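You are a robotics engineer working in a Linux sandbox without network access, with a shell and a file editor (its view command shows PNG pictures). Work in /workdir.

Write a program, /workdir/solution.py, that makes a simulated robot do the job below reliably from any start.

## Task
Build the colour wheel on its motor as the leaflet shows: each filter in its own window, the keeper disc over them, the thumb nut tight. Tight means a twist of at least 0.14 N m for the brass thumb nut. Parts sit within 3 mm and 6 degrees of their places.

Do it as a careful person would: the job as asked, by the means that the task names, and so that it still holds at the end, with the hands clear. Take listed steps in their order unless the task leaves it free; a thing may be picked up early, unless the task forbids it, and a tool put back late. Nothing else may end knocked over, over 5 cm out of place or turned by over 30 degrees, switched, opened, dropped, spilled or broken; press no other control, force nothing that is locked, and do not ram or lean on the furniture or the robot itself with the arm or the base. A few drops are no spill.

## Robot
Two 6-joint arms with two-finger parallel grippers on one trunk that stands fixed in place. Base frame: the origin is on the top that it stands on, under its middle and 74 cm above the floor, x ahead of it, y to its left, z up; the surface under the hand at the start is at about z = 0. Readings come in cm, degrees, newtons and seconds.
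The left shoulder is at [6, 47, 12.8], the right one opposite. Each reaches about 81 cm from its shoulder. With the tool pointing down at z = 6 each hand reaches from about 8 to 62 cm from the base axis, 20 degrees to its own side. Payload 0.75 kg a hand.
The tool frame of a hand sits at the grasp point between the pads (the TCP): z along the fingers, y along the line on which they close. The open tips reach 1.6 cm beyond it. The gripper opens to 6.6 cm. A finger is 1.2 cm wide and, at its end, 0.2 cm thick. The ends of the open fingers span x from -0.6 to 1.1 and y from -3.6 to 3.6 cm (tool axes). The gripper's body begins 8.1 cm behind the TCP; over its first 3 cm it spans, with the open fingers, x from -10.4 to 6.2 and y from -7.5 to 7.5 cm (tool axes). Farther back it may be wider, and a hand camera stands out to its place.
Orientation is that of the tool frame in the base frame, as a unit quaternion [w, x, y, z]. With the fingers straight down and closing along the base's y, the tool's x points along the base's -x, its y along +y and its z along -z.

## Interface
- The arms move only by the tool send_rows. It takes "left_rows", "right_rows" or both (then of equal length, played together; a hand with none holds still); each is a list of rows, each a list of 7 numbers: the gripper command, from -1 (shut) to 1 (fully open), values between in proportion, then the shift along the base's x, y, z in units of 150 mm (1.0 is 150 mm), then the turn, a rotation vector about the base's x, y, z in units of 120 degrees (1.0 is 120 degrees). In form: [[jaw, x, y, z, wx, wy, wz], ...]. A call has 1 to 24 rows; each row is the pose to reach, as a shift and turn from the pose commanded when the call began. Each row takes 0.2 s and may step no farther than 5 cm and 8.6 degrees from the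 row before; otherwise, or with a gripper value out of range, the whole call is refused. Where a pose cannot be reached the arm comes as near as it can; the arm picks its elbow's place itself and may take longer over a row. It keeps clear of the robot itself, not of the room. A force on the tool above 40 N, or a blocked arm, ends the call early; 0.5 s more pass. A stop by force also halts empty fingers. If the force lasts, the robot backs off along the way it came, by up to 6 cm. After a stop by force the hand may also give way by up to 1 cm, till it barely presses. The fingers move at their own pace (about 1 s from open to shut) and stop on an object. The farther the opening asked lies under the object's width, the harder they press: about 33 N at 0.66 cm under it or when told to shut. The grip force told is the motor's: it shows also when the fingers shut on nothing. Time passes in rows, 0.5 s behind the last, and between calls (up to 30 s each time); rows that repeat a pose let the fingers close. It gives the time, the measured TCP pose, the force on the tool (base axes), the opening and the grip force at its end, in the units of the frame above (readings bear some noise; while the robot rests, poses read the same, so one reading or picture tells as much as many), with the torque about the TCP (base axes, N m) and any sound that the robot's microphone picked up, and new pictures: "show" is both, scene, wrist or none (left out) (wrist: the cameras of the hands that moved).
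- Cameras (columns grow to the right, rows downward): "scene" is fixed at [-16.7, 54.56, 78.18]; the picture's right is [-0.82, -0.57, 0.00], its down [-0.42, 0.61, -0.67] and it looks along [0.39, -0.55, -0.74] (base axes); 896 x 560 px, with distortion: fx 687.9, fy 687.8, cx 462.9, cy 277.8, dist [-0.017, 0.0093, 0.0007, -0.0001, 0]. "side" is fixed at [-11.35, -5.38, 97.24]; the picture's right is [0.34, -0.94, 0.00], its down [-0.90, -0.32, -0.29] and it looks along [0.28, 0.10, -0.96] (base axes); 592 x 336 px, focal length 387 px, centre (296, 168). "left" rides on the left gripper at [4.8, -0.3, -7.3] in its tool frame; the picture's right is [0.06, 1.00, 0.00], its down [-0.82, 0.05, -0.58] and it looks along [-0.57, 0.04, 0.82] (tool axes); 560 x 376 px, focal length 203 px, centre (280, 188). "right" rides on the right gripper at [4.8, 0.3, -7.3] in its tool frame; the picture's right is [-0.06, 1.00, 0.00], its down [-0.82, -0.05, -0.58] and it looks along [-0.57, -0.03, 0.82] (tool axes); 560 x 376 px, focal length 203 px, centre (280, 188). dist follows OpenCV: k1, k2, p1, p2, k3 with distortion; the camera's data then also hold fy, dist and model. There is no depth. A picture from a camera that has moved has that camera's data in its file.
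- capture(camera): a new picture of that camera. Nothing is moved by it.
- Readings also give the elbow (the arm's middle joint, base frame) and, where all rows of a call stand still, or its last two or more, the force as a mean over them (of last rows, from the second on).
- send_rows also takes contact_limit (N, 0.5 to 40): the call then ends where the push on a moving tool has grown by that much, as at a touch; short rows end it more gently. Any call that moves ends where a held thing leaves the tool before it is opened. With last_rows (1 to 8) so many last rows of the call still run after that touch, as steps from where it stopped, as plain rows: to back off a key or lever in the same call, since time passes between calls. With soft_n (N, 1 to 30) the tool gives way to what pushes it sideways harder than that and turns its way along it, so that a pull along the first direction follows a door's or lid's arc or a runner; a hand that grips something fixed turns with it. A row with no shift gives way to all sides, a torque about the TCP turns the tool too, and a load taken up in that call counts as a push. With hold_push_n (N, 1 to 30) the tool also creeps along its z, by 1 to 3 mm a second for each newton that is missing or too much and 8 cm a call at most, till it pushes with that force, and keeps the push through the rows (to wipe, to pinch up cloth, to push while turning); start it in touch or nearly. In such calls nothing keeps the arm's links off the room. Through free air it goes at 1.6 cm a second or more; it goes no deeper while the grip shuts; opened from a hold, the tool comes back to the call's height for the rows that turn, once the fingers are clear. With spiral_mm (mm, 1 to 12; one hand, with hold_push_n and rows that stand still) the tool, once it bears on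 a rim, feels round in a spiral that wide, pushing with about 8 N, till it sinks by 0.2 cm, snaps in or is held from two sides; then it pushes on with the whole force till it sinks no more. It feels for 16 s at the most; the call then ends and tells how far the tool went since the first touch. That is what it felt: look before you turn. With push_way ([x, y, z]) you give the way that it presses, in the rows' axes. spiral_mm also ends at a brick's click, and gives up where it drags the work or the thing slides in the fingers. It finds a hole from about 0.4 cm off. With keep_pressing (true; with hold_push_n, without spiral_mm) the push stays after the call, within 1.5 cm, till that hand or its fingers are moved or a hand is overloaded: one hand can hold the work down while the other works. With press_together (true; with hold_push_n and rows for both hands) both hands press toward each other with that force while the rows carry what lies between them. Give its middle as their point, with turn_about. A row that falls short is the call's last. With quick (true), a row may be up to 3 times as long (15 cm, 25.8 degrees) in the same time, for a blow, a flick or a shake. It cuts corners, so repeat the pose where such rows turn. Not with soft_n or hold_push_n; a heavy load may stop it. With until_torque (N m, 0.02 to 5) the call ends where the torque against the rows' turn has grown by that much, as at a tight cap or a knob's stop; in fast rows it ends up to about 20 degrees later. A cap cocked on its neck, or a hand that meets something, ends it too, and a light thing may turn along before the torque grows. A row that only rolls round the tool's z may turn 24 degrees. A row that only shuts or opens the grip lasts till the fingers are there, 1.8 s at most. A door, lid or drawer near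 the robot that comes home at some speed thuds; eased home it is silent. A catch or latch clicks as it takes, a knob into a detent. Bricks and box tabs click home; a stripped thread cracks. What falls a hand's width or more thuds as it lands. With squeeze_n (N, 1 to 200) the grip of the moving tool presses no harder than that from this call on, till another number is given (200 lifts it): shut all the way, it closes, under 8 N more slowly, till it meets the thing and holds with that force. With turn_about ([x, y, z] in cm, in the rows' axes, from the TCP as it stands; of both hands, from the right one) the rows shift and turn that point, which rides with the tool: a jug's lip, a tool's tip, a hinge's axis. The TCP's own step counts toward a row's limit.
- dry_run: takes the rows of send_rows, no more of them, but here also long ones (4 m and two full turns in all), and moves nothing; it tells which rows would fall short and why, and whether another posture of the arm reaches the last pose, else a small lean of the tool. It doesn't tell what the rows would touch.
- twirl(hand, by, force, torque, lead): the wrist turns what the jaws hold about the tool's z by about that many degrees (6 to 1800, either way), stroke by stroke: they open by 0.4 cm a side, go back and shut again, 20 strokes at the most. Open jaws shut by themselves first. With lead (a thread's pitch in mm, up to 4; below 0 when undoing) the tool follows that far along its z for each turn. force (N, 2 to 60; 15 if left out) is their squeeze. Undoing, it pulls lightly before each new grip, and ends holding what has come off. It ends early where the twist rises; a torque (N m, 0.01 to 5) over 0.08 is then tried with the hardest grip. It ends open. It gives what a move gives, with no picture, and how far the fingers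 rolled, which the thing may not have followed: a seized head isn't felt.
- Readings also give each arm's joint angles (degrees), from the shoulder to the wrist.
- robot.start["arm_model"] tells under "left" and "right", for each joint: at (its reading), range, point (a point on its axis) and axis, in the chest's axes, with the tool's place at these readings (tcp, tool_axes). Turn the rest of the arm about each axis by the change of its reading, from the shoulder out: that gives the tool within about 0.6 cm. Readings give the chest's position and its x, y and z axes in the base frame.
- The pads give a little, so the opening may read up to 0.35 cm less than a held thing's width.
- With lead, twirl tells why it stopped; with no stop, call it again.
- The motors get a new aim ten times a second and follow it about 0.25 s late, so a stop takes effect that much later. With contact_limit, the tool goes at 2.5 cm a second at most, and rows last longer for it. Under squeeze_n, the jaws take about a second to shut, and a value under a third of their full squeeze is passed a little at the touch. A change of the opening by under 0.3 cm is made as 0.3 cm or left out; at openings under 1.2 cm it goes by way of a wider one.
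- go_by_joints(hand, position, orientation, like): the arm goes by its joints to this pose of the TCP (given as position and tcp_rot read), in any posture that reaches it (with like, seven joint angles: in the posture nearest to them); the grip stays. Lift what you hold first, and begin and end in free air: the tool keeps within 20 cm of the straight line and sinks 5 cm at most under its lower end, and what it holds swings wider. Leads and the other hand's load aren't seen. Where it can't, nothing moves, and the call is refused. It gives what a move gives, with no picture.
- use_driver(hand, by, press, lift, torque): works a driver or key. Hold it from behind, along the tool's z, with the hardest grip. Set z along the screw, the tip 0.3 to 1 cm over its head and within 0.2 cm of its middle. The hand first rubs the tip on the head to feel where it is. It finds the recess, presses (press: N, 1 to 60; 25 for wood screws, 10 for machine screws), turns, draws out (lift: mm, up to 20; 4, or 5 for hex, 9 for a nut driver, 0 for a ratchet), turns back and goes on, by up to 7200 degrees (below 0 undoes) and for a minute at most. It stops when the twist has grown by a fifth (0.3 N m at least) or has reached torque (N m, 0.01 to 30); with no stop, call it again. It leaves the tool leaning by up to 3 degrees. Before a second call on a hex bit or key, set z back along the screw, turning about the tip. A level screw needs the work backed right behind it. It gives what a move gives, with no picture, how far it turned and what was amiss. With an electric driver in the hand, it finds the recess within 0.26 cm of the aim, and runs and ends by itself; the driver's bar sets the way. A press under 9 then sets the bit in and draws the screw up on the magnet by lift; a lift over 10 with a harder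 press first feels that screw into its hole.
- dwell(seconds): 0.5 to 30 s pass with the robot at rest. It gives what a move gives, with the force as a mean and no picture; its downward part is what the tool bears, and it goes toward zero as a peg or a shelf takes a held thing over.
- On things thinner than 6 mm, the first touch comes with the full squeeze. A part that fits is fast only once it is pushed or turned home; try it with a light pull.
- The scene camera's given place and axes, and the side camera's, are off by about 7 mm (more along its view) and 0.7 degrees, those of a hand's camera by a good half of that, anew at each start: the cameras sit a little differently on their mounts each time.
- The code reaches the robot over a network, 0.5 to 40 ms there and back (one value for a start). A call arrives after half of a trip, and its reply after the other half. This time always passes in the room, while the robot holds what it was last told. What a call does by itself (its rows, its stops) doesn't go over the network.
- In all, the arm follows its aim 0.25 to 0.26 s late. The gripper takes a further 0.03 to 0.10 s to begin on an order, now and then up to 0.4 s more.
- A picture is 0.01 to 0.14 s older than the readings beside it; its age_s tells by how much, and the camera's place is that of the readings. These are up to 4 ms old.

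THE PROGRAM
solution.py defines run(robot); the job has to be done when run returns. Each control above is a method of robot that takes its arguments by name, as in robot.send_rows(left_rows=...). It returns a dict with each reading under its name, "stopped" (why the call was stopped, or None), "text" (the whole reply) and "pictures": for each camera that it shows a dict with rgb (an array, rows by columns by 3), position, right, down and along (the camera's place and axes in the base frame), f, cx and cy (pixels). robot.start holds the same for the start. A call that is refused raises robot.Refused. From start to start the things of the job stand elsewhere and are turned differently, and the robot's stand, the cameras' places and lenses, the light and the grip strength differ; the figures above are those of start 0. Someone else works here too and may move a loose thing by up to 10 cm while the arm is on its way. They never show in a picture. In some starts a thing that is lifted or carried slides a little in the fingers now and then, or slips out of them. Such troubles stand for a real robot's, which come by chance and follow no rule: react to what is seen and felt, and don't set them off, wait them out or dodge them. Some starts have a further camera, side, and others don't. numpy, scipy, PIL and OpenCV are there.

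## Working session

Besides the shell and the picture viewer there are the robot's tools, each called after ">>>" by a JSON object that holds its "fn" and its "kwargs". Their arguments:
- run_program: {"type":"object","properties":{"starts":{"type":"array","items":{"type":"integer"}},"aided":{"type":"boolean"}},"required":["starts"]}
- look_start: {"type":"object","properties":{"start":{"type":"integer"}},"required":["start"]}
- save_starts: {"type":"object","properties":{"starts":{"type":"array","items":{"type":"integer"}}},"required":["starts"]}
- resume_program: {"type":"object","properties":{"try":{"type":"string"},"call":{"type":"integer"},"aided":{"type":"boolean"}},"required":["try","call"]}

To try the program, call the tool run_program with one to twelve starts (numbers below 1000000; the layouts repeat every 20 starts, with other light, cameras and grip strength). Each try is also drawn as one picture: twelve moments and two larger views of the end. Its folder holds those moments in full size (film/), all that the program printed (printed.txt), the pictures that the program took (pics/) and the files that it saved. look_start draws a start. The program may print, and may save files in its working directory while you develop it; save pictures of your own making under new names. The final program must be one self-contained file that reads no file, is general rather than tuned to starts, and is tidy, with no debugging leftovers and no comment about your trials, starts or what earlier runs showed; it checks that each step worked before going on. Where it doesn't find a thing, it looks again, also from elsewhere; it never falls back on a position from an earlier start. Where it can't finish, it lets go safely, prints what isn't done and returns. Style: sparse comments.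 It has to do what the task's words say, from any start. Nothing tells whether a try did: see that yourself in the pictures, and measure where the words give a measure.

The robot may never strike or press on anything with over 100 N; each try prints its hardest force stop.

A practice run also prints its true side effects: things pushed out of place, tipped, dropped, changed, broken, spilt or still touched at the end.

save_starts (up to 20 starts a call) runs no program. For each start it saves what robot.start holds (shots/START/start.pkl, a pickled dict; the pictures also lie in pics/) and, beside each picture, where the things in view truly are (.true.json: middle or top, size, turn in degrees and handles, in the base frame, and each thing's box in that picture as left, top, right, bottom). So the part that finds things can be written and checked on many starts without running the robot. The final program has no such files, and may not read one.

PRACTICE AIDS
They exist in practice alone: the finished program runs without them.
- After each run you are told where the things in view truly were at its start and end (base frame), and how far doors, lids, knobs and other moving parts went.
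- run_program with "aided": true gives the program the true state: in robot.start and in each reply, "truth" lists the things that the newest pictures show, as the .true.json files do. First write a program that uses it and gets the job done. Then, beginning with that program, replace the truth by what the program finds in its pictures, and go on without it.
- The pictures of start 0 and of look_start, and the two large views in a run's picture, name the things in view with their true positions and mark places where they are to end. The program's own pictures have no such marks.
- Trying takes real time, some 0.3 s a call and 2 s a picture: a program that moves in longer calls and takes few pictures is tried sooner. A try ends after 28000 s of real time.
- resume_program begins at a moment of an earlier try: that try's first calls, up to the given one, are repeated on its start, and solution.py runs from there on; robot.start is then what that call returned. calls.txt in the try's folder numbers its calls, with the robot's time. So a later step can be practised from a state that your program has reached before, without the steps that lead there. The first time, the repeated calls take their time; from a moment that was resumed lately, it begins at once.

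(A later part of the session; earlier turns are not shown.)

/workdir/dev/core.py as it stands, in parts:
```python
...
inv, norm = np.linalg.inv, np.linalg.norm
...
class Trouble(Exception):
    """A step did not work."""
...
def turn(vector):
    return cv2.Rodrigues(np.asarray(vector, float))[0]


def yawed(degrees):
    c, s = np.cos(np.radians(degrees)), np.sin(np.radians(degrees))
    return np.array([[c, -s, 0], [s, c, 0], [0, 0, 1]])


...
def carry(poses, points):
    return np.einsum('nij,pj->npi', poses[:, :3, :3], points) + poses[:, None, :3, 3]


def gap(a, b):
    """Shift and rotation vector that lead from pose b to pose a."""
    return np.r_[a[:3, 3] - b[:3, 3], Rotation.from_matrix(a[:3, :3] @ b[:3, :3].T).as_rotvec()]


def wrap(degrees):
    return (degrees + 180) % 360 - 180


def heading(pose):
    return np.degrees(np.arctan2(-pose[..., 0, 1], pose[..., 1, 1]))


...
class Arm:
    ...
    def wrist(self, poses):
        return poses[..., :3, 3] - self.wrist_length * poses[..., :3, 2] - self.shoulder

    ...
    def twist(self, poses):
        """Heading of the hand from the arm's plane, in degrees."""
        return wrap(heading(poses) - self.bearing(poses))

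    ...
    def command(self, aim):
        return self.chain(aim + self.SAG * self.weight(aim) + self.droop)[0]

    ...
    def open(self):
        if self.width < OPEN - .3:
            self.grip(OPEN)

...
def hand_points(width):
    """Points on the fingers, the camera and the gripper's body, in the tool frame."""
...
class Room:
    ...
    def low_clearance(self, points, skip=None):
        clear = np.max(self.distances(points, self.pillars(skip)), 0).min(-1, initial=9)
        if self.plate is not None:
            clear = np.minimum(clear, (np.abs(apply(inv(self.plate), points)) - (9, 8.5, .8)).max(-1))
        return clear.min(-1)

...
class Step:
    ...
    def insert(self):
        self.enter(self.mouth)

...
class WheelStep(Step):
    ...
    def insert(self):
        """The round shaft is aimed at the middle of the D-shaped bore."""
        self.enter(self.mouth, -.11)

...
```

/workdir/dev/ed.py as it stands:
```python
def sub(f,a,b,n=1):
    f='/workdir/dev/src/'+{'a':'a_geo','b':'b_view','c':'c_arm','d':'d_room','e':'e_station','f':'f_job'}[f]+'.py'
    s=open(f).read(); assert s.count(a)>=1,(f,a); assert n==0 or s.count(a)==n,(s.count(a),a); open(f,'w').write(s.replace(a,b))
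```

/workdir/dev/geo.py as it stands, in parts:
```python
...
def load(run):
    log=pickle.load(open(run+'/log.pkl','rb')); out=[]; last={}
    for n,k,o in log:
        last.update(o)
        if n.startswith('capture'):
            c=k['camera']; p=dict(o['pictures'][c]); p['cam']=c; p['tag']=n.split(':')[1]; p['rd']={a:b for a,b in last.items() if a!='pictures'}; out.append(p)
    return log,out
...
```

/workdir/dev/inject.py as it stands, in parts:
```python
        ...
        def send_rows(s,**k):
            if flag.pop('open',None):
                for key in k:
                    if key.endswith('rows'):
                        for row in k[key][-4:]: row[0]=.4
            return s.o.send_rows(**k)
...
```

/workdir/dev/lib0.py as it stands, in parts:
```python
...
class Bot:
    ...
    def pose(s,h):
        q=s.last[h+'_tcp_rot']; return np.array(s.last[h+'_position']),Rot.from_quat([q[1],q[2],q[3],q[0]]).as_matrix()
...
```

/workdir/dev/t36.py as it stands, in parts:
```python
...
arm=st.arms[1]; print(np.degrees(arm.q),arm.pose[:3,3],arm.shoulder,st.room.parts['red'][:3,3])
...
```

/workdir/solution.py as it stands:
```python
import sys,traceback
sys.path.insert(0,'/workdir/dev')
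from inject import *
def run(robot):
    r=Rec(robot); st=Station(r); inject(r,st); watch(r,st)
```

```bash
cd /workdir; cat dev/src/b_view.py; cat dev/final.py dev/build.py dev/ed.py
```

```text
# ---------------------------------------------------------------- pictures

Fit = namedtuple('Fit', 'pose share count hits')


def camera_pose(picture):
    axes = np.array([picture['right'], picture['down'], picture['along']]).T
    return frame(picture['position'], Rotation.from_matrix(axes).as_matrix())


def directions(image):
    """Directions of the edges, as complex numbers with the angle doubled."""
    slope = cv2.Sobel(image, -1, 1, 0) + 1j * cv2.Sobel(image, -1, 0, 1)
    doubled = (slope ** 2).mean(2) / 64
    return doubled / (np.abs(doubled) + 3.)


class View:
    """A picture together with the pose of its camera."""

    def __init__(self, picture, pose):
        self.rgb, self.pose = picture['rgb'], pose
        self.focal = np.array([picture['f'], picture.get('fy', picture['f'])])
        self.centre = np.array([picture['cx'], picture['cy']]) - .5
        self.dist = picture.get('dist')
        self.soft = cv2.GaussianBlur(16 * np.sqrt(self.rgb.astype(np.float32) + 4), (0, 0), .7)
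        self.free = np.zeros(self.rgb.shape[:2], np.uint8)
        self.free[3:-3, 3:-3] = 1
        self.whole, self.jaws = self.free.copy(), None

    def project(self, points):
        local = (points - self.pose[:3, 3]) @ self.pose[:3, :3]
        u = np.clip(local[..., :2] / np.maximum(local[..., 2:], 1e-3), -8, 8)
        if self.dist is not None:
            k1, k2, p1, p2, k3 = self.dist[:5]
            x, y = u[..., :1], u[..., 1:]
            r2 = np.minimum(x * x + y * y, 1.)
            u = u * (1 + r2 * (k1 + r2 * (k2 + r2 * k3)) + 2 * (p1 * y + p2 * x)) + r2 * (p2, p1)
        return u * self.focal + self.centre

    def cover(self, pixels, grow=0):
        hull = cv2.convexHull(np.round(pixels).astype(np.int32))
        cv2.fillConvexPoly(self.free, hull, 0)
        if grow:
            cv2.polylines(self.free, [hull], True, 0, 2 * grow)

    def cover_fingers(self, tool, width):
        self.jaws = inv(tool), width / 2 + .1
        rows, columns = self.free.shape
        outer, inner = finger_corners(width, (0, 3.8, 7))
        for side in (1, -1):
            corners = np.vstack([outer[:2], inner, (.83, width / 2, 1.6)]) * (1, side, 1)
            pixels = self.project(apply(tool, corners))
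            border = columns * (side + 1) / 2
            self.cover(pixels, 3)
            self.cover(np.vstack([pixels[1:5], (border, pixels[1, 1] - 8), (border, rows)]), 3)

    @cached_property
    def hsv(self):
        """Hue, saturation and value, with the grey of the scene taken as neutral."""
        rgb = cv2.GaussianBlur(self.rgb.astype(np.float32), (0, 0), .7)
        top, low = rgb.max(2), rgb.min(2)
        grey = (self.free > 0) & (low > .7 * top) & (low > 35) & (top < 245)
        white = np.median(rgb[grey] / top[grey, None], 0) if grey.sum() > 500 else 1
        return cv2.cvtColor(np.float32(np.minimum(rgb / white, 255)), cv2.COLOR_RGB2HSV)

    def tint(self, name):
        """How much each pixel has the colour of that part."""
        hue, saturation, value = np.moveaxis(self.hsv, 2, 0)
        others = np.min([np.abs(wrap(hue - h)) for other, h in HUES.items()
                         if other != name and {other, name} != LOOKALIKES], 0)
        off, pale = np.abs(wrap(hue - HUES[name])), np.interp(value, (235, 250), (.2, .12))
        return np.float32(np.clip((others - off) / 8 + .5, 0, 1) * np.clip((26 - off) / 10, 0, 1)
                          * np.clip((saturation / pale - 1) / .75, 0, 1) * np.clip((value - 25) / 20, 0, 1))

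    def sample(self, image, pixels):
        pixels = pixels.astype(np.float32)
        return cv2.remap(image, pixels[..., 0], pixels[..., 1], cv2.INTER_LINEAR)

    def frames(self, points):
        """Whether points lie in the picture and clear of the fingers."""
        pixels = self.project(points)[None]
        clear = self.sample(self.free, pixels)[0] > 0
        if self.jaws:
            between = np.abs(apply(self.jaws[0], points)[:, 1]) < self.jaws[1]
            clear |= between & (self.sample(self.whole, pixels)[0] > 0)
        return clear

    def sees(self, points, solids):
        clear = np.ones(len(points), bool)
        for pose, radius, low, top in solids:
            start = apply(inv(pose), points)
            ray = apply(inv(pose), self.pose[:3, 3]) - start
            ends = np.sort((np.array([low + .02, top - .02]) - start[:, 2:]) / (ray[:, 2:] + 1e-9))
            first, last = np.clip(ends, 0, 1).T
            nearest = -(start[:, :2] * ray[:, :2]).sum(1) / ((ray[:, :2] ** 2).sum(1) + 1e-9)
            miss = norm(start[:, :2] + np.clip(nearest, first, last)[:, None] * ray[:, :2], axis=1)
            clear &= (last <= first) | (miss > radius - .01)
        return clear

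    def trace(self, edges, pose):
        """Pixels and directions of edge samples."""
        pixels = self.project(apply(pose, edges[:, :3]))
        return pixels, unit(self.project(apply(pose, edges[:, :3] + .01 * edges[:, 3:])) - pixels)

    def seek(self, pixels, normals, reach):
        """Offset and strength of the best edge along each normal."""
        steps = np.arange(-reach - 1, reach + 1.01, .5)
        spots = pixels[:, None] + normals[:, None] * steps[:, None]
        along = normals[:, None, ::-1] * (1, -1)
        profile = sum(self.sample(self.soft, spots + k * along) for k in (-1, 0, 1)) / 3
        slope = np.sqrt(((profile[:, 2:] - profile[:, :-2]) ** 2).mean(2))
        before, at, after, steps = slope[:, :-2], slope[:, 1:-1], slope[:, 2:], steps[2:-2]
        peaks = at * ((at >= before) & (at >= after))
        best = np.arange(len(at)), np.argmax(peaks * np.exp(-.5 * (steps / reach) ** 2), 1)
        bend = np.minimum(before[best] - 2 * at[best] + after[best], -1e-6)
        return steps[best[1]] + .25 * np.clip((before[best] - after[best]) / bend, -2, 2), peaks[best]

    def measure(self, shape, pose, reach, blockers):
        """Visible samples of a shape, their offsets in pixels, and how these follow the pose."""
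        points = apply(pose, shape.edges[:, :3])
        seen = np.flatnonzero(self.frames(points) & self.sees(points, solids_of(shape, pose) + list(blockers)))
        if not len(seen):
            return seen, np.zeros(0), np.zeros(0), np.zeros((0, 6))
        pixels, along = self.trace(shape.edges[seen], pose)
        points, normals = shape.edges[seen, :3], along[:, ::-1] * (1, -1)
        moved = [self.project(apply(pose @ nudge(1e-4 * e), points)) - pixels for e in np.eye(6)]
        return (seen, *self.seek(pixels, normals, reach), (np.array(moved) * normals).sum(2).T / 1e-4)


def fit(sightings, pose, spread, reaches, blockers=()):
    """Refines a pose on the edges in (view, shape) pairs; spread is its prior in cm and degrees."""
    start = pose
    prior = np.r_[spread[:3], np.radians(spread[3:])] ** -2.
    for reach in reaches:
        parts = [view.measure(shape, pose, reach, blockers) for view, shape in sightings]
        seen, offsets, strength, slopes = (np.concatenate(p) for p in zip(*parts))
        drift = gap(inv(start) @ pose, np.eye(4))
        scale = max(.4, reach / 4)
        trust = np.clip((strength - 1.5) / 6, 0, 1) / (1.5 * scale) ** 2
        x = np.zeros(6)
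        for widen in (4, 2, 1, 1, 1):
            weighted = slopes.T * trust / (1 + ((offsets - slopes @ x) / (scale * widen)) ** 2)
            x = np.linalg.solve(weighted @ slopes + np.diag(prior), weighted @ offsets - prior * drift)
        pose = pose @ nudge(x)
    hits = (np.abs(offsets - slopes @ x) < .7) & (strength > 2.5)
    return Fit(pose, hits.sum() / max(len(seen), 1), hits.sum(), seen[hits])


def merit(found):
    return found.count * found.share


def best_fit(sightings, starts, spread, reaches=(4, 3, 2), blockers=()):
    """Rings within rings mislead a fit, so it is begun from several poses."""
    best = max((fit(sightings, start, spread, reaches, blockers) for start in starts), key=merit)
    return fit(sightings, best.pose, spread, (2, 2), blockers)


def around(pose, shift):
    return [pose] + [frame(yawed(a) @ (shift, 0, 0)) @ pose for a in range(0, 360, 60)]


def cocked_poses(pose, rise, lean):
    return [about(raised(pose, rise), (0, 0, 1), tipped(bearing, lean)) for bearing in range(0, 360, 60)]


def fit_plate(view, guess):
    return fit([(view, PLATE)], guess, (2, 2, 2, 4, 4, 4), (12, 9, 6, 4, 3, 2, 2))


def scan(views, shape, places, poses, cell):
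    """For each pose about the origin, the score and pose at the place where the edges agree best."""
    scores, middle = np.zeros((len(poses), len(places))), frame(places.mean(0))
    for view in views:
        blur = .45 * cell * view.focal[0] / norm(view.pose[:3, 3] - middle[:3, 3])
        field = gaussian_filter(directions(view.soft) * view.free, blur)
        field = np.float32(np.dstack([field.real, field.imag]))
        for score, pose in zip(scores, poses):
            edges = shape.edges[view.sees(apply(middle @ pose, shape.edges[:, :3]), solids_of(shape, middle @ pose))]
            edges = edges[np.linspace(0, len(edges) - 1, 36).astype(int)]
            phases = (view.trace(edges, middle @ pose)[1] @ (1, 1j)) ** 2
            found = view.sample(field, view.project(places[:, None] + apply(pose, edges[:, :3])))
            score -= (found[..., 0] @ phases.real + found[..., 1] @ phases.imag) / len(edges) / len(views)
    return [(score.max(), frame(places[score.argmax()]) @ pose) for score, pose in zip(scores, poses)]


class Blob:
    """The patch of a part's colour around a point, as several views have it."""

    COMPASS = ring(1, 0, 60)[:, :2].T

    def __init__(self, views, name, centre, blockers):
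        self.rims = [np.vstack([ring(r, z, 24)[:, :3] for z in ends]) for r, *ends in SHAPES[name].solids]
        self.spans, tints = [], []
        for view in views:
            points = centre + np.mgrid[-3:3.1:.2, -3:3.1:.2].reshape(2, -1).T @ view.pose[:3, :2].T
            pixels = view.project(points)
            glare = view.sample(view.rgb, pixels[None])[0].min(1) > 215
            usable = view.frames(points) & view.sees(points, blockers) & ~glare
            self.spans.append((view, pixels[usable] @ self.COMPASS))
            tints.append(view.sample(view.tint(name), pixels[None])[0, usable])
        self.tint = np.concatenate(tints)

    def shadow(self, pose):
        """How much the part in that pose would cover each sample."""
        outside = [np.min([(spans - (view.project(apply(pose, rim)) @ self.COMPASS).max(0)).max(1)
                           for rim in self.rims], 0) for view, spans in self.spans]
        return np.clip(.6 - np.concatenate(outside) / 2.5, 0, 1)

    def overlap(self, pose):
        shadow = self.shadow(pose)
        return np.minimum(shadow, self.tint).sum() / max(np.maximum(shadow, self.tint).sum(), 150)

    def fit(self, pose):
        def misses(x):
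            return np.r_[self.shadow(pose @ nudge(x)) - self.tint, x]

        return pose @ nudge(least_squares(misses, np.zeros(6), max_nfev=12, xtol=1e-2, ftol=1e-3).x)


class Chart:
    """A level grid of places, on which shapes and colours are sought in a set of views."""

    def __init__(self, views, centre, half, cell, blockers=()):
        self.views, self.centre, self.cell, self.blockers = views, np.array(centre[:2], float), cell, blockers
        self.counts = np.ceil(np.broadcast_to(half, 2) / cell).astype(int)

    def places(self, z, border=0):
        x, y = (np.arange(-n - border, n + border + 1) * self.cell for n in self.counts)
        x, y = np.meshgrid(x + self.centre[0], y + self.centre[1])
        return np.dstack([x, y, z + 0 * x])

    def merge(self, z, border, layer):
        """Mean of a layer over the views, on the plane at height z; near views count more."""
        places, total, weights = self.places(z, border), 0, .05
        for view in self.views:
            pixels, ray = view.project(places), view.pose[:3, 3] - places
            detail = view.focal[0] * ray[..., 2] / (ray ** 2).sum(2)
            weight = cv2.erode(view.sample(view.free, pixels), np.ones((3, 3))) * np.clip(detail / 4, 0, 1) ** 2
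            weight *= view.sees(places.reshape(-1, 3), self.blockers).reshape(weight.shape)
            total, weights = total + layer(view, pixels) * weight, weights + weight
        return total / weights

    def colour(self, name, z, border):
        return np.float32(self.merge(z, border, lambda view, pixels: view.sample(view.tint(name), pixels)))

    def edges(self, z, border, blur):
        def layer(view, pixels):
            size = self.cell * view.focal[0] / norm(view.pose[:3, 3] - (*self.centre, z))
            return directions(view.sample(cv2.GaussianBlur(view.soft, (0, 0), max(.4 * size, .3)), pixels))

        return np.complex64(gaussian_filter(self.merge(z, border, layer), blur))

    def patch(self, field, point):
        """The field as read at this offset from each place."""
        columns, rows = 2 * self.counts + 1
        i, j = np.round(point[:2] / self.cell).astype(int) + (len(field) - rows) // 2
        return field[j:j + rows, i:i + columns]

    def match(self, shape, yaws=(0,), z=0., blur=.8):
        """Agreement of the edges with a shape, by yaw and place."""
        points, tangents = shape.edges[:, :3], shape.edges[:, 3] + 1j * shape.edges[:, 4]
        border = int(norm(points[:, :2], axis=1).max() / self.cell) + 2
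        fields = {h: self.edges(z + h, border, blur) for h in np.unique(points[:, 2])}
        scores = []
        for yaw in yaws:
            phases = np.complex64(tangents * np.exp(1j * np.radians(yaw))) ** -2
            scores.append(-sum((self.patch(fields[point[2]], yawed(yaw) @ point) * phase).real
                               for point, phase in zip(points, phases)))
        return np.array(scores) / len(points)

    def stain(self, name, z=0.):
        """How well a blob of that part's colour and size fits each place."""
        size, bare = (1.1, 1.75) if name == 'nut' else (1.5, 2.3)
        border = int((bare + .6) / self.cell) + 1
        radius = np.hypot(*np.mgrid[-border:border + 1, -border:border + 1]) * self.cell
        inner, outer = radius <= size, (radius >= bare) & (radius <= bare + .6)
        score = cv2.filter2D(self.colour(name, z + 1.15, border), -1, inner / inner.sum() - outer / outer.sum())
        return self.patch(score, np.zeros(2))[None]

    def spots(self, spots, yaws):
        """Agreement with a pattern of (colour, point) spots, by yaw and place."""
        border = int(max(norm(point[:2]) for _, point in spots) / self.cell) + 2
        fields = [gaussian_filter(self.colour(name, point[2], border), 1) for name, point in spots]
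        return np.array([np.mean([self.patch(field, yawed(yaw) @ point) for field, (_, point) in zip(fields, spots)], 0)
                         for yaw in yaws])

    def peaks(self, score, yaws=(0,), count=1, z=0.):
        """The best (score, pose) pairs that lie apart."""
        best, places, found = score.max(0), self.places(z), []
        for _ in range(count):
            j, i = np.unravel_index(best.argmax(), best.shape)
            found.append((best[j, i], frame(places[j, i], yawed(yaws[score[:, j, i].argmax()]))))
            best = np.where(norm(places - places[j, i], axis=2) < 2, -1, best)
        return found
import re
s=open('/workdir/dev/core.py').read()
s=s.replace('def note(what, **things):\n    pass\n\n\n','')
s=''.join(l for l in s.splitlines(True) if not re.match(r'\s+note\(',l))
assert 'note(' not in s
compile(s,'solution.py','exec')
open('/workdir/solution.py','w').write(s)
for i,l in enumerate(s.splitlines(),1):
    if len(l)>120: print('long',i,len(l),l.strip()[:60])
print(len(s.splitlines()),'lines')
import glob
open('/workdir/dev/core.py','w').write(''.join(open(f).read() for f in sorted(glob.glob('/workdir/dev/src/*.py'))))
def sub(f,a,b,n=1):
    f='/workdir/dev/src/'+{'a':'a_geo','b':'b_view','c':'c_arm','d':'d_room','e':'e_station','f':'f_job'}[f]+'.py'
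    s=open(f).read(); assert s.count(a)>=1,(f,a); assert n==0 or s.count(a)==n,(s.count(a),a); open(f,'w').write(s.replace(a,b))
```

```bash
cd /workdir; cat dev/wrap_full.py dev/wrap_drop.py dev/inject.py; cat dev/calls.py dev/ins.py; ls runs | tail -40; ls runs/028_start110
```

```text
import sys,traceback
sys.path.insert(0,'/workdir/dev')
from dbg import *
def run(robot):
    r=Rec(robot); watch(r,Station(r))
import sys,traceback
sys.path.insert(0,'/workdir/dev')
from inject import *
def run(robot):
    r=Rec(robot); st=Station(r); inject(r,st); watch(r,st)
"""practice harness: lets carried parts fall, and records what rummage/locate were given"""
import os,copy,random
from dbg import *
def slim(v):
    w=copy.copy(v); w.__dict__.pop('hsv',None); w.soft=None; return w
def record(r):
    run=os.path.basename(os.getcwd()); os.makedirs('rum',exist_ok=True)
    def wrap_r(old):
        def rummage(s,views,name,centre):
            k=len(r.log)-1
            pickle.dump(dict(kind='rummage',run=run,k=k,views=[slim(v) for v in views],name=name,centre=centre,room=s.room,true=tcentre(s.room,r.truth,name)),open(f'rum/r{k:04d}.pkl','wb'))
            return old(s,views,name,centre)
        return rummage
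    Station.rummage_small=wrap_r(Station.rummage_small); Station.rummage_disc=wrap_r(Station.rummage_disc)
def inject(r,st,names=None,late=.5,tumble=.25):
    record(r); rng=random.Random(os.path.basename(os.getcwd())); todo=set(names or SHAPES); old=Step.bring
    inner=r._r.send_rows; flag={}
    class Proxy:
        def __init__(s,o): s.o=o
        def __getattr__(s,n): return getattr(s.o,n)
        def send_rows(s,**k):
            if flag.pop('open',None):
                for key in k:
                    if key.endswith('rows'):
                        for row in k[key][-4:]: row[0]=.4
            return s.o.send_rows(**k)
    r._r=Proxy(r._r)
    def bring(s,goal):
        if s.name not in todo: return old(s,goal)
        todo.remove(s.name); arm=s.arm
        for other in st.arms:
            if other is not arm and norm(other.pose[:2,3]-other.shoulder[:2])>24: st.park(other)
        poses=s.room.route(arm,goal,np.vstack([hand_points(arm.width),apply(s.held,hull_points(s.shape))]),s.name)
        u=rng.random(); n=len(poses)
        if u<tumble and s.name in HUES:
            arm.follow([frame(arm.pose[:3,3]+(0,0,3*t),arm.pose[:3,:3]@turn((0,-np.radians(t*(52-(180-tilt(arm.pose)))),0))) for t in np.linspace(.1,1,10)])
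            arm.grip(4.8); arm.straight(raised(arm.pose,5)); kind='tumble'
        else:
            d=np.array([norm((p@s.held)[:2,3]-s.room.plate[:2,3]) for p in poses])
            k=int(np.argmin(np.abs(d-rng.uniform(6,11)))) if u<tumble+late else rng.randrange(1,n)
            if k>8: arm.follow(poses[:k-6]); poses,k=poses[k-6:],6
            flag['open']=1; arm.follow(poses[:k+3]); kind='carry'
        arm.grip(0); print('DROP',s.name,kind,end='; '); raise Trouble('dropped')
    Step.bring=bring
import sys; sys.path.insert(0,'/workdir/dev')
from dbg import *
log=pickle.load(open(f'/workdir/runs/{sys.argv[1]}/log.pkl','rb')); a,b=int(sys.argv[2]),int(sys.argv[3])
T={}
for k,(n,kw,o) in enumerate(log[:b+1]):
    T.update({t['name']:t for t in o.get('truth',[])})
    if k<a: continue
    h='left' if 'left_rows' in kw else 'right' if 'right_rows' in kw else kw.get('camera')
    if n!='send_rows':
        t=T['brass thumb nut']; print(k,n,h,'nut',t['centre'],t['yaw'],'plate',T['motor plate']['centre'][:2],T['motor plate']['yaw']); continue
    r=np.array(kw[h+'_rows']); q=o[h+'_joint angles']; w,x,y,z=o[h+'_tcp_rot']; R=Rotation.from_quat([x,y,z,w]).as_matrix()
    print(k,h[0],len(r),'jaw %.1f'%r[-1,0],'d',r[-1,1:4]*15,'rz %.0f'%(r[-1,6]*120),{a:b for a,b in kw.items() if 'rows' not in a} or '','pos',o[h+'_position'],'roll',q[6],'F',o[h+'_contact_force'],'tq %.2f'%(-R[:,2]@o[h+'_ft_torque']),'w',o[h+'_width'],o[h+'_grasp_force'],'STOP'*bool(o['stopped']))
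import sys,re,glob; sys.path.insert(0,'/workdir/dev')
from dbg import *
def vec(l,k): return np.array(re.search(k+r'=?\s?\[([^\]]*)\]',l).group(1).split(),float)
def num(l,k): return float(re.search(k+r'[= ](-?[\d.]+)',l).group(1))
def attempts(pats):
    for run in sorted(r for p in pats for r in glob.glob('/workdir/runs/'+p+'_*')):
        try: L=open(run+'/notes.txt').read().splitlines()
        except: continue
        wy=0
        for l in L:
            w=l.split()
            if w[1]=='plan': name=w[2][:-1]; lean=num(l,'lean'); arm=re.search(r'arm=(\S)',l).group(1); n=0
            if w[1]=='held': ht=num(l,'tilt'); hs=num(l,'share')
            if w[1]=='sight' and w[2]=='wheel:': wt=num(l,'tilt'); wy=num(l,'yaw')
            if w[1]=='above:': a=vec(l,'miss'); wy0=wy
            if w[1]=='below:': b=vec(l,'miss')
            if w[1]=='depth:':
                d=vec(l,'at'); r=unit(window_centre(name)); R=np.array([r,[-r[1],r[0]]]); n+=1
                yield dict(run=run[14:],k=w[0],name=name,lean=lean,arm=arm,n=n,a=R@a[:2],az=a[2],b=R@b[:2],bz=b[2],d=R@d[:2],dz=d[2],ht=ht,wt=wt,dy=wy-wy0)
if __name__=='__main__':
    A=list(attempts(sys.argv[1:])); ok=np.array([a['dz']<.35 for a in A]); first=np.array([a['n']==1 for a in A])
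    print(len(A),'attempts; first ok',ok[first].mean(),'later ok',ok[~first].mean())
    from collections import Counter
    print(sorted(Counter(a['n'] for a,o in zip(A,ok) if o).items()))
    im=np.full((700,1400,3),255,np.uint8)
    for j,key in enumerate('bd'):
        for r in (.1,.2,.3): cv2.circle(im,(350+700*j,350),int(r*1000),(200,200,200),1)
        cv2.line(im,(700*j,350),(700*j+700,350),(200,200,200)); cv2.line(im,(700*j+350,0),(700*j+350,700),(200,200,200))
        for a,o in zip(A,ok):
            p=a[key]+np.random.randn(2)*.002; cv2.circle(im,(int(350+700*j+p[0]*1000),int(350-p[1]*1000)),4,(0,160,0) if o else (0,0,255),-1 if a['n']==1 else 1)
    cv2.imwrite('/workdir/dev/a.png',im)
    for key in ('name','arm','lean'):
        print({v:(sum(1 for a in A if a[key]==v and a['n']==1),round(np.mean([o for a,o in zip(A,ok) if a[key]==v and a['n']==1]),2)) for v in sorted(set(a[key] for a in A))})
023_start48
023_start49
023_start50
023_start51
024_start49
025_start52
025_start53
025_start54
025_start55
025_start56
025_start57
025_start58
025_start59
026_start73
026_start75
027_start100
027_start101
027_start102
027_start103
027_start104
027_start105
027_start106
027_start107
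028_start108
028_start109
028_start110
028_start111
028_start112
028_start113
028_start114
028_start115
028_start116
028_start117
028_start118
028_start119
029_start115
030_start115
031_start120
031_start121
031_start122
calls.txt
f005_1_fingers.jpg
f010_2_fingers.jpg
f012_3_find_plate.jpg
f012_4_plate.jpg
f014_5_plate.jpg
f016_6_plate.jpg
f018_7_plate.jpg
f021_8_plate.jpg
f023_9_plate.jpg
f025_10_plate.jpg
f027_11_plate.jpg
f030_12_plate.jpg
f032_13_plate.jpg
f043_14_plate.jpg
f045_15_plate.jpg
f047_16_plate.jpg
f050_17_plate.jpg
f052_18_plate.jpg
f054_19_plate.jpg
f056_20_plate.jpg
f059_21_plate.jpg
f061_22_plate.jpg
f071_23_locate_wheel.jpg
f073_24_locate_wheel.jpg
f077_25_held_wheel.jpg
f079_26_held_wheel.jpg
f091_27_held_wheel.jpg
f100_28_check_wheel.jpg
f103_29_locate_yellow.jpg
f105_30_locate_yellow.jpg
f109_31_held_yellow.jpg
f111_32_held_yellow.jpg
f111_33_sight_wheel.jpg
f118_34_held_yellow.jpg
f118_35_sight_wheel.jpg
f122_36_sight_wheel.jpg
f122_37_check_yellow.jpg
f125_38_locate_blue.jpg
f127_39_locate_blue.jpg
f132_40_held_blue.jpg
f134_41_held_blue.jpg
f134_42_sight_wheel.jpg
f139_43_held_blue.jpg
f139_44_sight_wheel.jpg
f143_45_sight_wheel.jpg
f143_46_check_blue.jpg
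f146_47_locate_green.jpg
f148_48_locate_green.jpg
f152_49_held_green.jpg
f154_50_held_green.jpg
f154_51_sight_wheel.jpg
f162_52_held_green.jpg
f162_53_sight_wheel.jpg
f166_54_sight_wheel.jpg
f166_55_check_green.jpg
f169_56_locate_red.jpg
f171_57_locate_red.jpg
f175_58_held_red.jpg
f177_59_held_red.jpg
f177_60_sight_wheel.jpg
f181_61_held_red.jpg
f181_62_sight_wheel.jpg
f185_63_sight_wheel.jpg
f185_64_check_red.jpg
f188_65_locate_pink.jpg
f190_66_locate_pink.jpg
f194_67_held_pink.jpg
f196_68_held_pink.jpg
f196_69_sight_wheel.jpg
f204_70_held_pink.jpg
f204_71_sight_wheel.jpg
f208_72_sight_wheel.jpg
f208_73_check_pink.jpg
f211_74_locate_teal.jpg
f213_75_locate_teal.jpg
f217_76_held_teal.jpg
f219_77_held_teal.jpg
f219_78_sight_wheel.jpg
f224_79_held_teal.jpg
f224_80_sight_wheel.jpg
f226_81_held_teal.jpg
f226_82_sight_wheel.jpg
f235_83_held_teal.jpg
f235_84_sight_wheel.jpg
f237_85_held_teal.jpg
f237_86_sight_wheel.jpg
f241_87_held_teal.jpg
f241_88_sight_wheel.jpg
f245_89_sight_wheel.jpg
f245_90_check_teal.jpg
f249_91_locate_orange.jpg
f251_92_locate_orange.jpg
f257_93_held_orange.jpg
f259_94_held_orange.jpg
f259_95_sight_wheel.jpg
f265_96_held_orange.jpg
f265_97_sight_wheel.jpg
f269_98_sight_wheel.jpg
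f269_99_check_orange.jpg
f273_100_locate_purple.jpg
f275_101_locate_purple.jpg
f279_102_held_purple.jpg
f281_103_held_purple.jpg
f281_104_sight_wheel.jpg
f294_105_held_purple.jpg
f294_106_sight_wheel.jpg
f298_107_sight_wheel.jpg
f298_108_check_purple.jpg
f306_109_sight_wheel.jpg
f306_110_check_yellow.jpg
f306_111_check_blue.jpg
f306_112_check_green.jpg
f306_113_check_red.jpg
f306_114_check_pink.jpg
f306_115_check_teal.jpg
f306_116_check_orange.jpg
f306_117_check_purple.jpg
f311_118_locate_keeper.jpg
f313_119_locate_keeper.jpg
f318_120_held_keeper.jpg
f320_121_held_keeper.jpg
f320_122_sight_wheel.jpg
f327_123_sight_wheel.jpg
f327_124_check_keeper.jpg
f330_125_locate_nut.jpg
f332_126_locate_nut.jpg
f336_127_held_nut.jpg
f338_128_held_nut.jpg
f338_129_sight_keeper.jpg
f348_130_turned_nut.jpg
f360_131_turned_nut.jpg
f372_132_turned_nut.jpg
f383_133_turned_nut.jpg
f395_134_turned_nut.jpg
f406_135_turned_nut.jpg
f422_136_turned_nut.jpg
f434_137_turned_nut.jpg
f459_138_sight_keeper.jpg
f459_139_check_nut.jpg
film
film.png
job.pkl
job100.pkl
job122.pkl
job143.pkl
job166.pkl
job185.pkl
job208.pkl
job245.pkl
job269.pkl
job306.pkl
job327.pkl
job69.pkl
log.pkl
notes.txt
pics
printed.txt
solution.py
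```

```bash
cd /workdir; df -h . | tail -1; cat > dev/t37.py <<'E'
import sys,glob; sys.path.insert(0,'/workdir/dev')
from dbg import *
F=[];
for run in sorted(glob.glob('/workdir/runs/028_*'))[:8]:
    log=pickle.load(open(run+'/log.pkl','rb'))
    for k,(n,kw,o) in enumerate(log):
        if n=='send_rows':
            h='left' if 'left_rows' in kw else 'right'
            F.append([*o[h+'_contact_force'],o[h+'_position'][2],o[h+'_width']])
    del log
F=np.array(F); n=norm(F[:,:3],axis=1)
for nm,m in (('all',n>-1),('low empty',(F[:,3]<5)&(F[:,4]>3.5)),('high',F[:,3]>12)):
    print(nm,m.sum(),'|F|',np.percentile(n[m],[50,90,99,100]).round(1),'Fz',np.percentile(F[m,2],[0,1,50,99,100]).round(1))
E
python dev/t37.py; grep -n "stop\|force" runs/031_start121/printed.txt | head -5; grep -n "41\|force above" runs/031_start121/calls.txt | head -3
```

```text
/dev/vda        252G  9.9G   72G  13% /
all 3251 |F| [ 5.9 13.  19.4 28.9] Fz [-14.8  -6.8   0.1   9.8  25.2]
low empty 293 |F| [ 4.4  8.5 17.2 28.9] Fz [-6.7 -5.9  3.4  5.2  5.6]
high 580 |F| [ 6.8 14.6 19.  23. ] Fz [-8.2 -6.2  0.6  4.3  5.2]
13:   STOP 450 send_rows stopped in row 1 (right hand): the force on the tool passed its limit at 41 N (the readings are from after the stop); the commanded pose is now the measured one
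14:pink: stopped in row 1 (right hand): the force on the tool passed its limit at 41 N (the readings are from after the stop); the commanded pose is now the measured one
28:   STOP 1040 send_rows stopped in row 4 (right hand): the torque grew by the amount asked; the commanded pose is now the measured one
24:24 41.0 s send_rows
25:25 41.0 s capture
41:41 73.4 s send_rows
```

```bash
cd /workdir; cat > dev/t38.py <<'E'
import sys,glob,os; sys.path.insert(0,'/workdir/dev')
from dbg import *
out=[]
runs=[r for r in sorted(glob.glob('/workdir/runs/0[12]*_*')) if os.path.exists(r+'/log.pkl') and int(r[14:17])>=15]
for run in runs:
    try: log=pickle.load(open(run+'/log.pkl','rb'))
    except Exception as e: continue
    T={};s=''
    for k,(n,kw,o) in enumerate(log):
        for t in o.get('truth',[]):
            if 'centre' not in t: continue
            c=np.array(t['centre'])
            if t['name'] in T:
                p=T[t['name']]
                if norm(c[:2]-p[:2])>1 and abs(c[2]-p[2])<.15 and (c[2]<1.5 or 'plate' in t['name'] or 'leaf' in t['name']): s+=f" {t['name'].split()[0]}@{k}:{norm(c[:2]-p[:2]):.0f}"
            T[t['name']]=c
    print(run[14:].replace('_start','/'),len(log),s,end=' | '); del log
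E
python dev/t38.py
```

```text
015/1 124  | 015/6 320  | 016/6 9  | 017/6 40  | 018/6 16  | 019/6 36  | 020/6 62  | 021/6 256  | 022/0 115  | 022/1 499  | 022/2 408  | 022/3 567  | 022/4 583  | 022/7 525  | 023/45 570  | 023/46 564  orange@277:7 | 023/48 566  | 023/49 618  motor@612:2 | 023/50 453  | 023/51 529  | 024/49 208  | 025/52 551  | 025/53 1082  | 025/54 587  | 025/55 1609  | 025/56 470  | 025/57 572  | 025/58 460  | 025/59 618  | 026/73 529  | 026/75 606  | 028/108 516  keeper@263:6 | 028/109 507  | 028/110 462  | 028/111 496  | 028/112 499  | 028/113 563  yellow@194:6 yellow@196:1 | 028/114 785  | 028/115 445  | 028/116 476  | 028/117 467  yellow@95:6 | 028/118 443  | 028/119 626  orange@317:7 | 029/115 169  | 
```

```bash
cd /workdir/dev; cat > /tmp/e1.py <<'E'
import sys; sys.path.insert(0,'/workdir/dev')
from ed import sub
sub('c','''                step = gap(self.command(aims[0]), pose)
                parts = np.ceil(max(norm(step[:3]) / 4.2, np.degrees(norm(step[3:])) / 7.6))
                aim = aim + (aims[0] - aim) / parts if parts > 1 else aims.pop(0)
''','''                parts = 1
                while not one_row(gap(self.command(aim + (aims[0] - aim) / parts), pose)):
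                    parts += 1
                aim = aim + (aims[0] - aim) / parts if parts > 1 else aims.pop(0)
''')
sub('c','''OPEN = 6.6

''','''OPEN = 6.6


def one_row(step):
    return norm(step[:3]) < 4.2 and np.degrees(norm(step[3:])) < 7.6

''')
sub('c','''            reply = self.robot.send_rows(**{self.name + '_rows': rows}, **options)
''','''            try:
                reply = self.robot.send_rows(**{self.name + '_rows': rows}, **options)
            except self.robot.Refused as refusal:
                raise Trouble(str(refusal)) from refusal
''')
sub('c','''        self.torque = -self''','''        self.propped = reply[self.name + '_contact_force'][2] > 14
        self.torque = -self''')
sub('c','            if free:\n','            if free and not self.propped:\n')
sub('c','''            if norm(miss[:2]) < within and level and norm(miss[3:]) < .015:
''','''            if self.propped or norm(miss[:2]) < within and level and norm(miss[3:]) < .015:
''')
sub('c','''    def wrist_angles(self''','''    def leverage(self, poses):
        """Distance of the wrist from the waist's axis."""
        return norm(self.wrist(poses)[..., :2], axis=-1)

    def wrist_angles(self''')
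sub('d','''        points = carry(poses, hand_points(width))
        low = np.minimum(self.low_clearance(points, skip), 2 * points[..., 2].min(-1))
''','''        hand = hand_points(width)
        points, sway = carry(poses, hand), .1 * np.maximum(norm(hand, axis=1) - 4, 0)
        low = np.minimum(self.low_clearance(points, skip), 2 * (points[..., 2] - sway).min(-1))
''')
sub('d','''(stretch < arm.REACH) & (stretch > 20)
''','''(stretch < arm.REACH) & (stretch > 20) & (arm.leverage(poses) > 12)
''')
sub('d','''tall.min(), 0)
''','''tall.min(), 0) + max(10 - arm.leverage(poses).min(), 0)
''')
sub('f','(.3, .3, .3, 3, 3, 3), self.room.blockers','(.3, .3, .3, 1, 1, 3), self.room.blockers')
sub('f','except (Trouble, robot.Refused) as trouble','except Trouble as trouble')
sub('f','suppress(Trouble, robot.Refused)','suppress(Trouble)',2)
E
python /tmp/e1.py && python build.py && cat t36.py && cat dbg.py
```

```text
from dbg import *
run='031_start122'; log=pickle.load(open(f'/workdir/runs/{run}/log.pkl','rb'))
class R: start=log[0][2]
r=R(); st=Station(r); r.start={a:b for e in log[:349] for a,b in e[2].items()}; restore(st,f'/workdir/runs/{run}/job345.pkl',r)
arm=st.arms[1]; print(np.degrees(arm.q),arm.pose[:3,3],arm.shoulder,st.room.parts['red'][:3,3])
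def send(aims,*a,**k):
    for q in aims[:14]:
        T=arm.true(q)[0]; print(np.degrees(q).round(),T[:3,3],round(180-tilt(T)),round(arm.twist(T)),round(arm.stretch(T)))
    raise SystemExit
arm.send=send; arm.width=6.6
st.circle(np.array([*st.room.parts['red'][:2,3],1]),28)
import sys,time,pickle,traceback,cv2,numpy as np
import core
from core import *
np.set_printoptions(precision=2,suppress=True,linewidth=170)
class Rec:
    def __init__(s,r): s._r=r; s.start=r.start; s.Refused=r.Refused; s.log=[('start',{},r.start)]; s.truth={t['name']:t for t in r.start.get('truth',[])}
    def __getattr__(s,n):
        f=getattr(s._r,n)
        def g(**k):
            o=f(**k); s.log.append((n,k,o))
            for t in o.get('truth',[]): s.truth[t['name']]=t
            if o.get('stopped'): print('   STOP',len(s.log)-1,n,o['stopped'])
            return o
        return g
    def save(s): pickle.dump(s.log,open('log.pkl','wb'))
NAMES={'wheel':'filter wheel','keeper':'keeper disc','nut':'brass thumb nut',**{c:c+' filter' for c in WINDOWS}}
def tpose(t): return flat(t['centre'][0],t['centre'][1],t['yaw']+90,t['foot_top_z'][0])
def draw(view,shape,found,sc=2,blockers=()):
    im=view.rgb[:,:,::-1].astype(np.float32); im=255*(im/255)**.7
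    im[view.free==0]=im[view.free==0]*.8+(50,0,0)
    im=cv2.resize(im.clip(0,255).astype(np.uint8),None,fx=sc,fy=sc,interpolation=cv2.INTER_CUBIC)
    P=apply(found.pose,shape.edges[:,:3]); ok=view.frames(P)&view.sees(P,solids_of(shape,found.pose)+list(blockers)); uv=view.project(P)
    for i,u in enumerate(uv):
        if ok[i]: cv2.circle(im,(int(round((u[0]+.5)*sc*16-8)),int(round((u[1]+.5)*sc*16-8))),14,(0,255,0) if i in found.hits else (0,0,255),-1,cv2.LINE_AA,4)
    return im
def tcentre(room,T,name):
    """true centre, tilt and yaw in the working frame"""
    B=room.plate@inv(tpose(T['motor plate'] if 'plate0' not in T else T['plate0'])); t=T[NAMES[name]]
    return apply(B,t['centre']),t.get('tilt'),wrap(t['yaw']+90+heading(B))
MID=dict(wheel=1.,keeper=.7,nut=.75)
class Noter:
    count=0
    def __init__(s,robot,station,pics=True): s.robot,s.station,s.pics=robot,station,pics; core.note=s; s.hook=None
    def __call__(s,what,sightings=None,found=None,blockers=(),all=False,step=None,**k):
        n=len(s.robot.log)-1; nm=what.split()[-1]; T=s.robot.truth; room=s.station.room
        txt=' '.join(f'{a}={np.round(np.float64(b),2) if not isinstance(b,(str,type(None))) else b}' for a,b in k.items())
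        if found is not None:
            txt=f'share {found.share:.2f} n {found.count} at {apply(found.pose,(0,0,MID.get(nm,.9) if nm in NAMES else 0))} yaw {heading(found.pose):.1f} tilt {tilt(found.pose):.1f} '+txt
            s.count+=1
            if s.pics:
                ims=[draw(v,sh,fit([(v,sh)],found.pose,[1e-4]*6,(2,),blockers) if len(sightings)>1 else found,blockers=blockers) for v,sh in (sightings if all else sightings[-1:])]
                for i,im in enumerate(ims): cv2.imwrite(f'f{n:03d}_{s.count}{"abcdefghijklmnop"[i] if all else ""}_{what.replace(" ","_")}.jpg',im,[1,88])
        if nm in NAMES and NAMES[nm] in T and 'motor plate' in T and room.plate is not None and not what.startswith('plan'):
            c,t,y=tcentre(room,T,nm); txt+=f' TRUE {c} yaw {y:.0f} tilt {t}'
        open('notes.txt','a').write(f'[{n}] {what}: {txt}\n')
        if s.hook: s.hook(what,step)
def load_views(run):
    fixed,V,T,err=pickle.load(open(run+'/views.pkl','rb'))
    for v in V: v.soft=cv2.GaussianBlur(16*np.sqrt(v.rgb.astype(np.float32)+4),(0,0),.7)
    return [View(p,camera_pose(p)) for p in fixed],V,T
def leaf_truth(T): return tpose(T['colour wheel leaflet'])@frame((-9.65,0,0))
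def dump(st,name='job.pkl'):
    pickle.dump(dict(room=st.room,arms=[{k:v for k,v in a.__dict__.items() if k!='robot'} for a in st.arms]),open(name,'wb'))
def restore(st,name,robot):
    d=pickle.load(open(name,'rb')); st.room=d['room']
    for k,v in (('base',np.eye(4)),('mounted',set())): st.room.__dict__.setdefault(k,v)
    for a,s in zip(st.arms,d['arms']): a.__dict__.update(s); a.read(robot.start)
def resumed(r,run,k,job):
    """Station for resume_program at call k of a run; r is a Rec."""
    log=pickle.load(open(f'/workdir/runs/{run}/log.pkl','rb')); r.start=log[0][2]; st=Station(r)
    r.start={a:b for e in log[:k+1] for a,b in e[2].items()}; restore(st,f'/workdir/runs/{run}/{job}',r)
    r.truth.update({t['name']:t for e in log[:k+1] for t in e[2].get('truth',[])})
    return st
def watch(r,st,pics=True,body=None):
    N=Noter(r,st,pics)
    def hook(what,step):
        k=len(r.log)-1
        if what.startswith('plan'): dump(st,f'job{k}.pkl')
        if what.startswith('trouble'):
            dump(st,f'job{k}.pkl'); r.capture(camera='scene'); nm=what.split()[-1]
            if NAMES[nm] in r.truth and 'motor plate' in r.truth:
                c,t,y=tcentre(st.room,r.truth,nm); print('   at',k,'true',c,'tilt',t)
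    N.hook=hook; keep=core.Station; core.Station=lambda robot:st
    try: (body or (lambda:core.run(r)))()
    except Trouble as e: print('TROUBLE',e)
    except Exception: print(traceback.format_exc()[-900:])
    finally: core.Station=keep; r.save(); dump(st); print('calls',len(r.log),'cpu',round(time.process_time()))
```

```bash
cd /workdir/dev; python t36.py; cat wrap_r.py; grep -n "pink" ../runs/031_start121/notes.txt | cut -c1-200 | head -30
```

```text
[102.09 -71.55 159.48  -4.39  44.54   7.01] [  4.02 -27.08  15.23] [  6.15 -44.4   12.96] [  3.47 -25.23   0.04]
[  47.  -42.  151.   43.   79. -107.] [  4.12 -26.94  15.47] 44 98 21
[  50.  -42.  151.   43.   77. -104.] [  3.96 -26.26  15.68] 44 95 21
[  52.  -42.  150.   44.   75. -101.] [  3.78 -25.68  15.93] 44 92 22
[ 54. -43. 150.  44.  73. -99.] [  3.59 -25.14  16.24] 44 88 22
[ 56. -43. 149.  45.  71. -96.] [  3.41 -24.61  16.51] 44 85 22
[ 58. -43. 149.  45.  69. -93.] [  3.23 -24.13  16.76] 44 82 22
[ 60. -43. 148.  45.  67. -91.] [  3.05 -23.68  17.01] 44 79 22
[ 62. -44. 148.  45.  66. -88.] [  2.93 -23.35  17.2 ] 44 76 23
[ 64. -44. 148.  44.  64. -86.] [  2.78 -23.04  17.41] 44 73 23
[ 65. -44. 147.  44.  63. -84.] [  2.6  -22.78  17.65] 44 71 23
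[ 66. -44. 147.  44.  63. -82.] [  2.43 -22.59  17.9 ] 44 69 23
[ 67. -44. 147.  44.  62. -81.] [  2.26 -22.47  18.14] 44 68 23
[ 68. -45. 146.  43.  62. -80.] [  2.08 -22.44  18.38] 44 68 24
[ 72. -47. 147.  40.  58. -71.] [  1.86 -22.59  18.41] 43 59 23
import sys,traceback
sys.path.insert(0,'/workdir/dev')
from inject import *
def run(robot):
    r=Rec(robot); st=resumed(r,'028_start115',409,'job408.pkl'); record(r)
    def body():
        s=NutStep(st,'nut'); s.arm=st.arms[0]; s.perform(True)
        for a in st.arms: st.park(a)
    watch(r,st,body=body)
31:[69] seek pink: scores=[0.6  0.37 0.36] at=[  7.  -24.6] yaw=0.0 TRUE [  6.97 -24.51   0.9 ] yaw -90 tilt 0
177:[410] plan pink: cost=2.16 yaw=90.0 lean=0.0 arm=right spots=0.0
178:[414] locate pink: share 0.87 n 93 at [  7.04 -24.73   0.87] yaw 0.0 tilt 0.1  TRUE [  6.97 -24.51   0.9 ] yaw -90 tilt 0
179:[416] locate pink: share 0.87 n 93 at [  7.07 -24.8    0.95] yaw 0.0 tilt 0.1  TRUE [  6.97 -24.51   0.9 ] yaw -90 tilt 0
181:[420] held pink: share 0.79 n 83 at [  7.12 -24.67   3.39] yaw 0.1 tilt 0.7 change=[ 0.   -0.    0.04 -0.56  0.02 -0.  ] width=3.05 TRUE [  7.07 -24.41   3.4 ] yaw -89 tilt 0
182:[423] trouble pink:  TRUE [ 18.56 -10.32   0.9 ] yaw 132 tilt 180
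184:[432] rummage pink: share 0.71 n 130 at [ 18.51 -10.38   0.86] yaw -89.5 tilt 179.2 overlap=0.9 unrest=0.06 TRUE [ 18.56 -10.32   0.9 ] yaw 132 tilt 180
186:[439] rummage pink: share 0.63 n 342 at [ 18.57 -10.4    0.91] yaw 146.5 tilt 178.4 overlap=0.93 unrest=0.03 TRUE [ 18.56 -10.32   0.9 ] yaw 132 tilt 180
187:[439] plan pink: cost=15.83 yaw=120.0 lean=138.0 arm=right spots=15.0
188:[442] locate pink: share 0.73 n 88 at [ 18.48 -10.51   0.7 ] yaw 146.6 tilt 176.5  TRUE [ 18.56 -10.32   0.9 ] yaw 132 tilt 180
189:[444] locate pink: share 0.66 n 76 at [ 18.44 -10.55   0.7 ] yaw 146.6 tilt 173.9  TRUE [ 18.56 -10.32   0.9 ] yaw 132 tilt 180
190:[450] trouble pink:  TRUE [ 18.56 -10.32   0.9 ] yaw 132 tilt 180
192:[462] rummage pink: share 0.73 n 268 at [ 18.63 -10.41   0.84] yaw -138.9 tilt 177.5 overlap=0.91 unrest=0.13 TRUE [ 18.56 -10.32   0.9 ] yaw 132 tilt 180
194:[469] rummage pink: share 0.66 n 481 at [ 18.57 -10.39   0.86] yaw -104.8 tilt 179.6 overlap=0.93 unrest=0.05 TRUE [ 18.56 -10.32   0.9 ] yaw 132 tilt 180
195:[469] plan pink: cost=15.95 yaw=315.0 lean=138.0 arm=right spots=15.0
196:[473] locate pink: share 0.64 n 78 at [ 18.41 -10.5    0.6 ] yaw -104.8 tilt 178.0  TRUE [ 18.56 -10.32   0.9 ] yaw 132 tilt 180
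197:[475] locate pink: share 0.73 n 86 at [ 18.39 -10.62   0.85] yaw -104.8 tilt 178.3  TRUE [ 18.56 -10.32   0.9 ] yaw 132 tilt 180
199:[479] held pink: share 0.77 n 82 at [ 19.04 -14.14   4.2 ] yaw -104.2 tilt 174.7 change=[-0.04 -0.01  0.05  0.71  3.59  0.67] width=3.02 TRUE [ 19.19 -13.92   4.3 ] yaw 133 tilt 180
200:[479] set down pink: cost=18.37 at=[ 14.47 -12.44   2.38] lean=54.0 tilt=87.49 TRUE [ 19.19 -13.92   4.3 ] yaw 133 tilt 180
201:[495] rummage pink: share 0.89 n 313 at [ 14.41 -10.87   1.61] yaw -44.4 tilt 89.6 overlap=0.94 unrest=0.01 TRUE [ 14.36 -10.85   1.6 ] yaw -45 tilt 90
202:[503] rummage pink: share 0.83 n 584 at [ 14.36 -10.95   1.65] yaw -44.5 tilt 89.8 overlap=0.94 unrest=0.05 TRUE [ 14.36 -10.85   1.6 ] yaw -45 tilt 90
203:[503] plan pink: cost=9.09 yaw=315.0 lean=-78.0 arm=left spots=15.0
204:[509] locate pink: share 0.77 n 100 at [ 14.41 -10.91   1.71] yaw -46.5 tilt 91.2  TRUE [ 14.36 -10.85   1.6 ] yaw -45 tilt 90
205:[511] locate pink: share 0.75 n 93 at [ 14.42 -10.95   1.67] yaw -44.9 tilt 90.2  TRUE [ 14.36 -10.85   1.6 ] yaw -45 tilt 90
207:[517] held pink: share 0.76 n 91 at [ 14.6  -11.04   4.23] yaw -45.3 tilt 90.5 change=[-0.08  0.02  0.02  0.05 -0.38  0.25] width=3.02 TRUE [ 14.46 -10.85   4.2 ] yaw -45 tilt 90
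208:[517] set down pink: cost=7.66 at=[16.24  0.38  2.53] lean=42.0 tilt=36.42 TRUE [ 14.46 -10.85   4.2 ] yaw -45 tilt 90
209:[533] rummage pink: share 0.72 n 237 at [16.35  0.56  1.08] yaw -0.0 tilt 1.1 overlap=0.9 unrest=0.16 TRUE [16.38  0.66  0.9 ] yaw 47 tilt 0
210:[541] rummage pink: share 0.77 n 504 at [16.35  0.54  1.07] yaw -1.8 tilt 1.3 overlap=0.93 unrest=0.14 TRUE [16.38  0.66  0.9 ] yaw 47 tilt 0
211:[541] plan pink: cost=2.25 yaw=7.5 lean=0.0 arm=right spots=0.0
212:[544] locate pink: share 0.93 n 100 at [16.28  0.54  1.02] yaw -1.8 tilt 0.1  TRUE [16.38  0.66  0.9 ] yaw 47 tilt 0
```

```bash
cd /workdir/dev; cat > /tmp/e1.py <<'E'
import sys; sys.path.insert(0,'/workdir/dev')
from ed import sub
sub('d','''                poses = np.tile(np.eye(4), (count + 1, 1, 1))
''','''                poses, yaw = np.tile(np.eye(4), (count + 1, 1, 1)), heading(start)
''')
sub('d','''                    pose[:3, :3] = turn(s * swing) @ rests[0]
                    for _ in range(3):
                        more = wrap(twists[0] + s * (twists[1] - twists[0]) - arm.twist(pose))
                        pose[:3, :3] = yawed(more) @ pose[:3, :3]
''','''                    for _ in range(5):
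                        pose[:3, :3] = yawed(yaw) @ turn(s * swing) @ rests[0]
                        yaw += .7 * wrap(twists[0] + s * (twists[1] - twists[0]) - arm.twist(pose))
''')
E
python /tmp/e1.py && python build.py && python t36.py; cp wrap_full.py ../solution.py
```

```text
[102.09 -71.55 159.48  -4.39  44.54   7.01] [  4.02 -27.08  15.23] [  6.15 -44.4   12.96] [  3.47 -25.23   0.04]
[102. -72. 159.  -4.  45.   7.] [  4.02 -27.08  15.23] 44 -4 17
[ 89. -69. 157.  11.  49. -17.] [  3.67 -27.09  15.92] 41 15 18
[141. -58. 153. -38.  66.  73.] [  3.32 -27.14  16.41] 39 -63 20
[101. -65. 152.   1.  52.  -1.] [  3.   -27.16  17.04] 37 2 21
[123. -61. 149. -20.  59.  39.] [  2.71 -27.3   17.31] 34 -32 22
[125. -58. 147. -19.  62.  41.] [  2.26 -27.45  17.72] 31 -35 23
[127. -55. 144. -21.  66.  47.] [  2.05 -27.45  18.22] 28 -41 25
[129. -52. 142. -21.  70.  53.] [  1.72 -27.53  18.68] 26 -48 26
[130. -49. 139. -20.  73.  58.] [  1.27 -27.69  19.08] 23 -54 27
[130. -46. 136. -19.  76.  64.] [  0.94 -27.77  19.53] 20 -60 28
[129. -43. 134. -17.  79.  69.] [  0.7  -27.81  19.98] 18 -66 30
[128. -41. 131. -15.  82.  75.] [  0.37 -27.88  20.43] 15 -72 31
[127. -39. 129. -13.  84.  81.] [  0.04 -27.96  20.89] 12 -79 32
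[125. -37. 127. -11.  86.  87.] [ -0.29 -28.03  21.34] 10 -85 33
```

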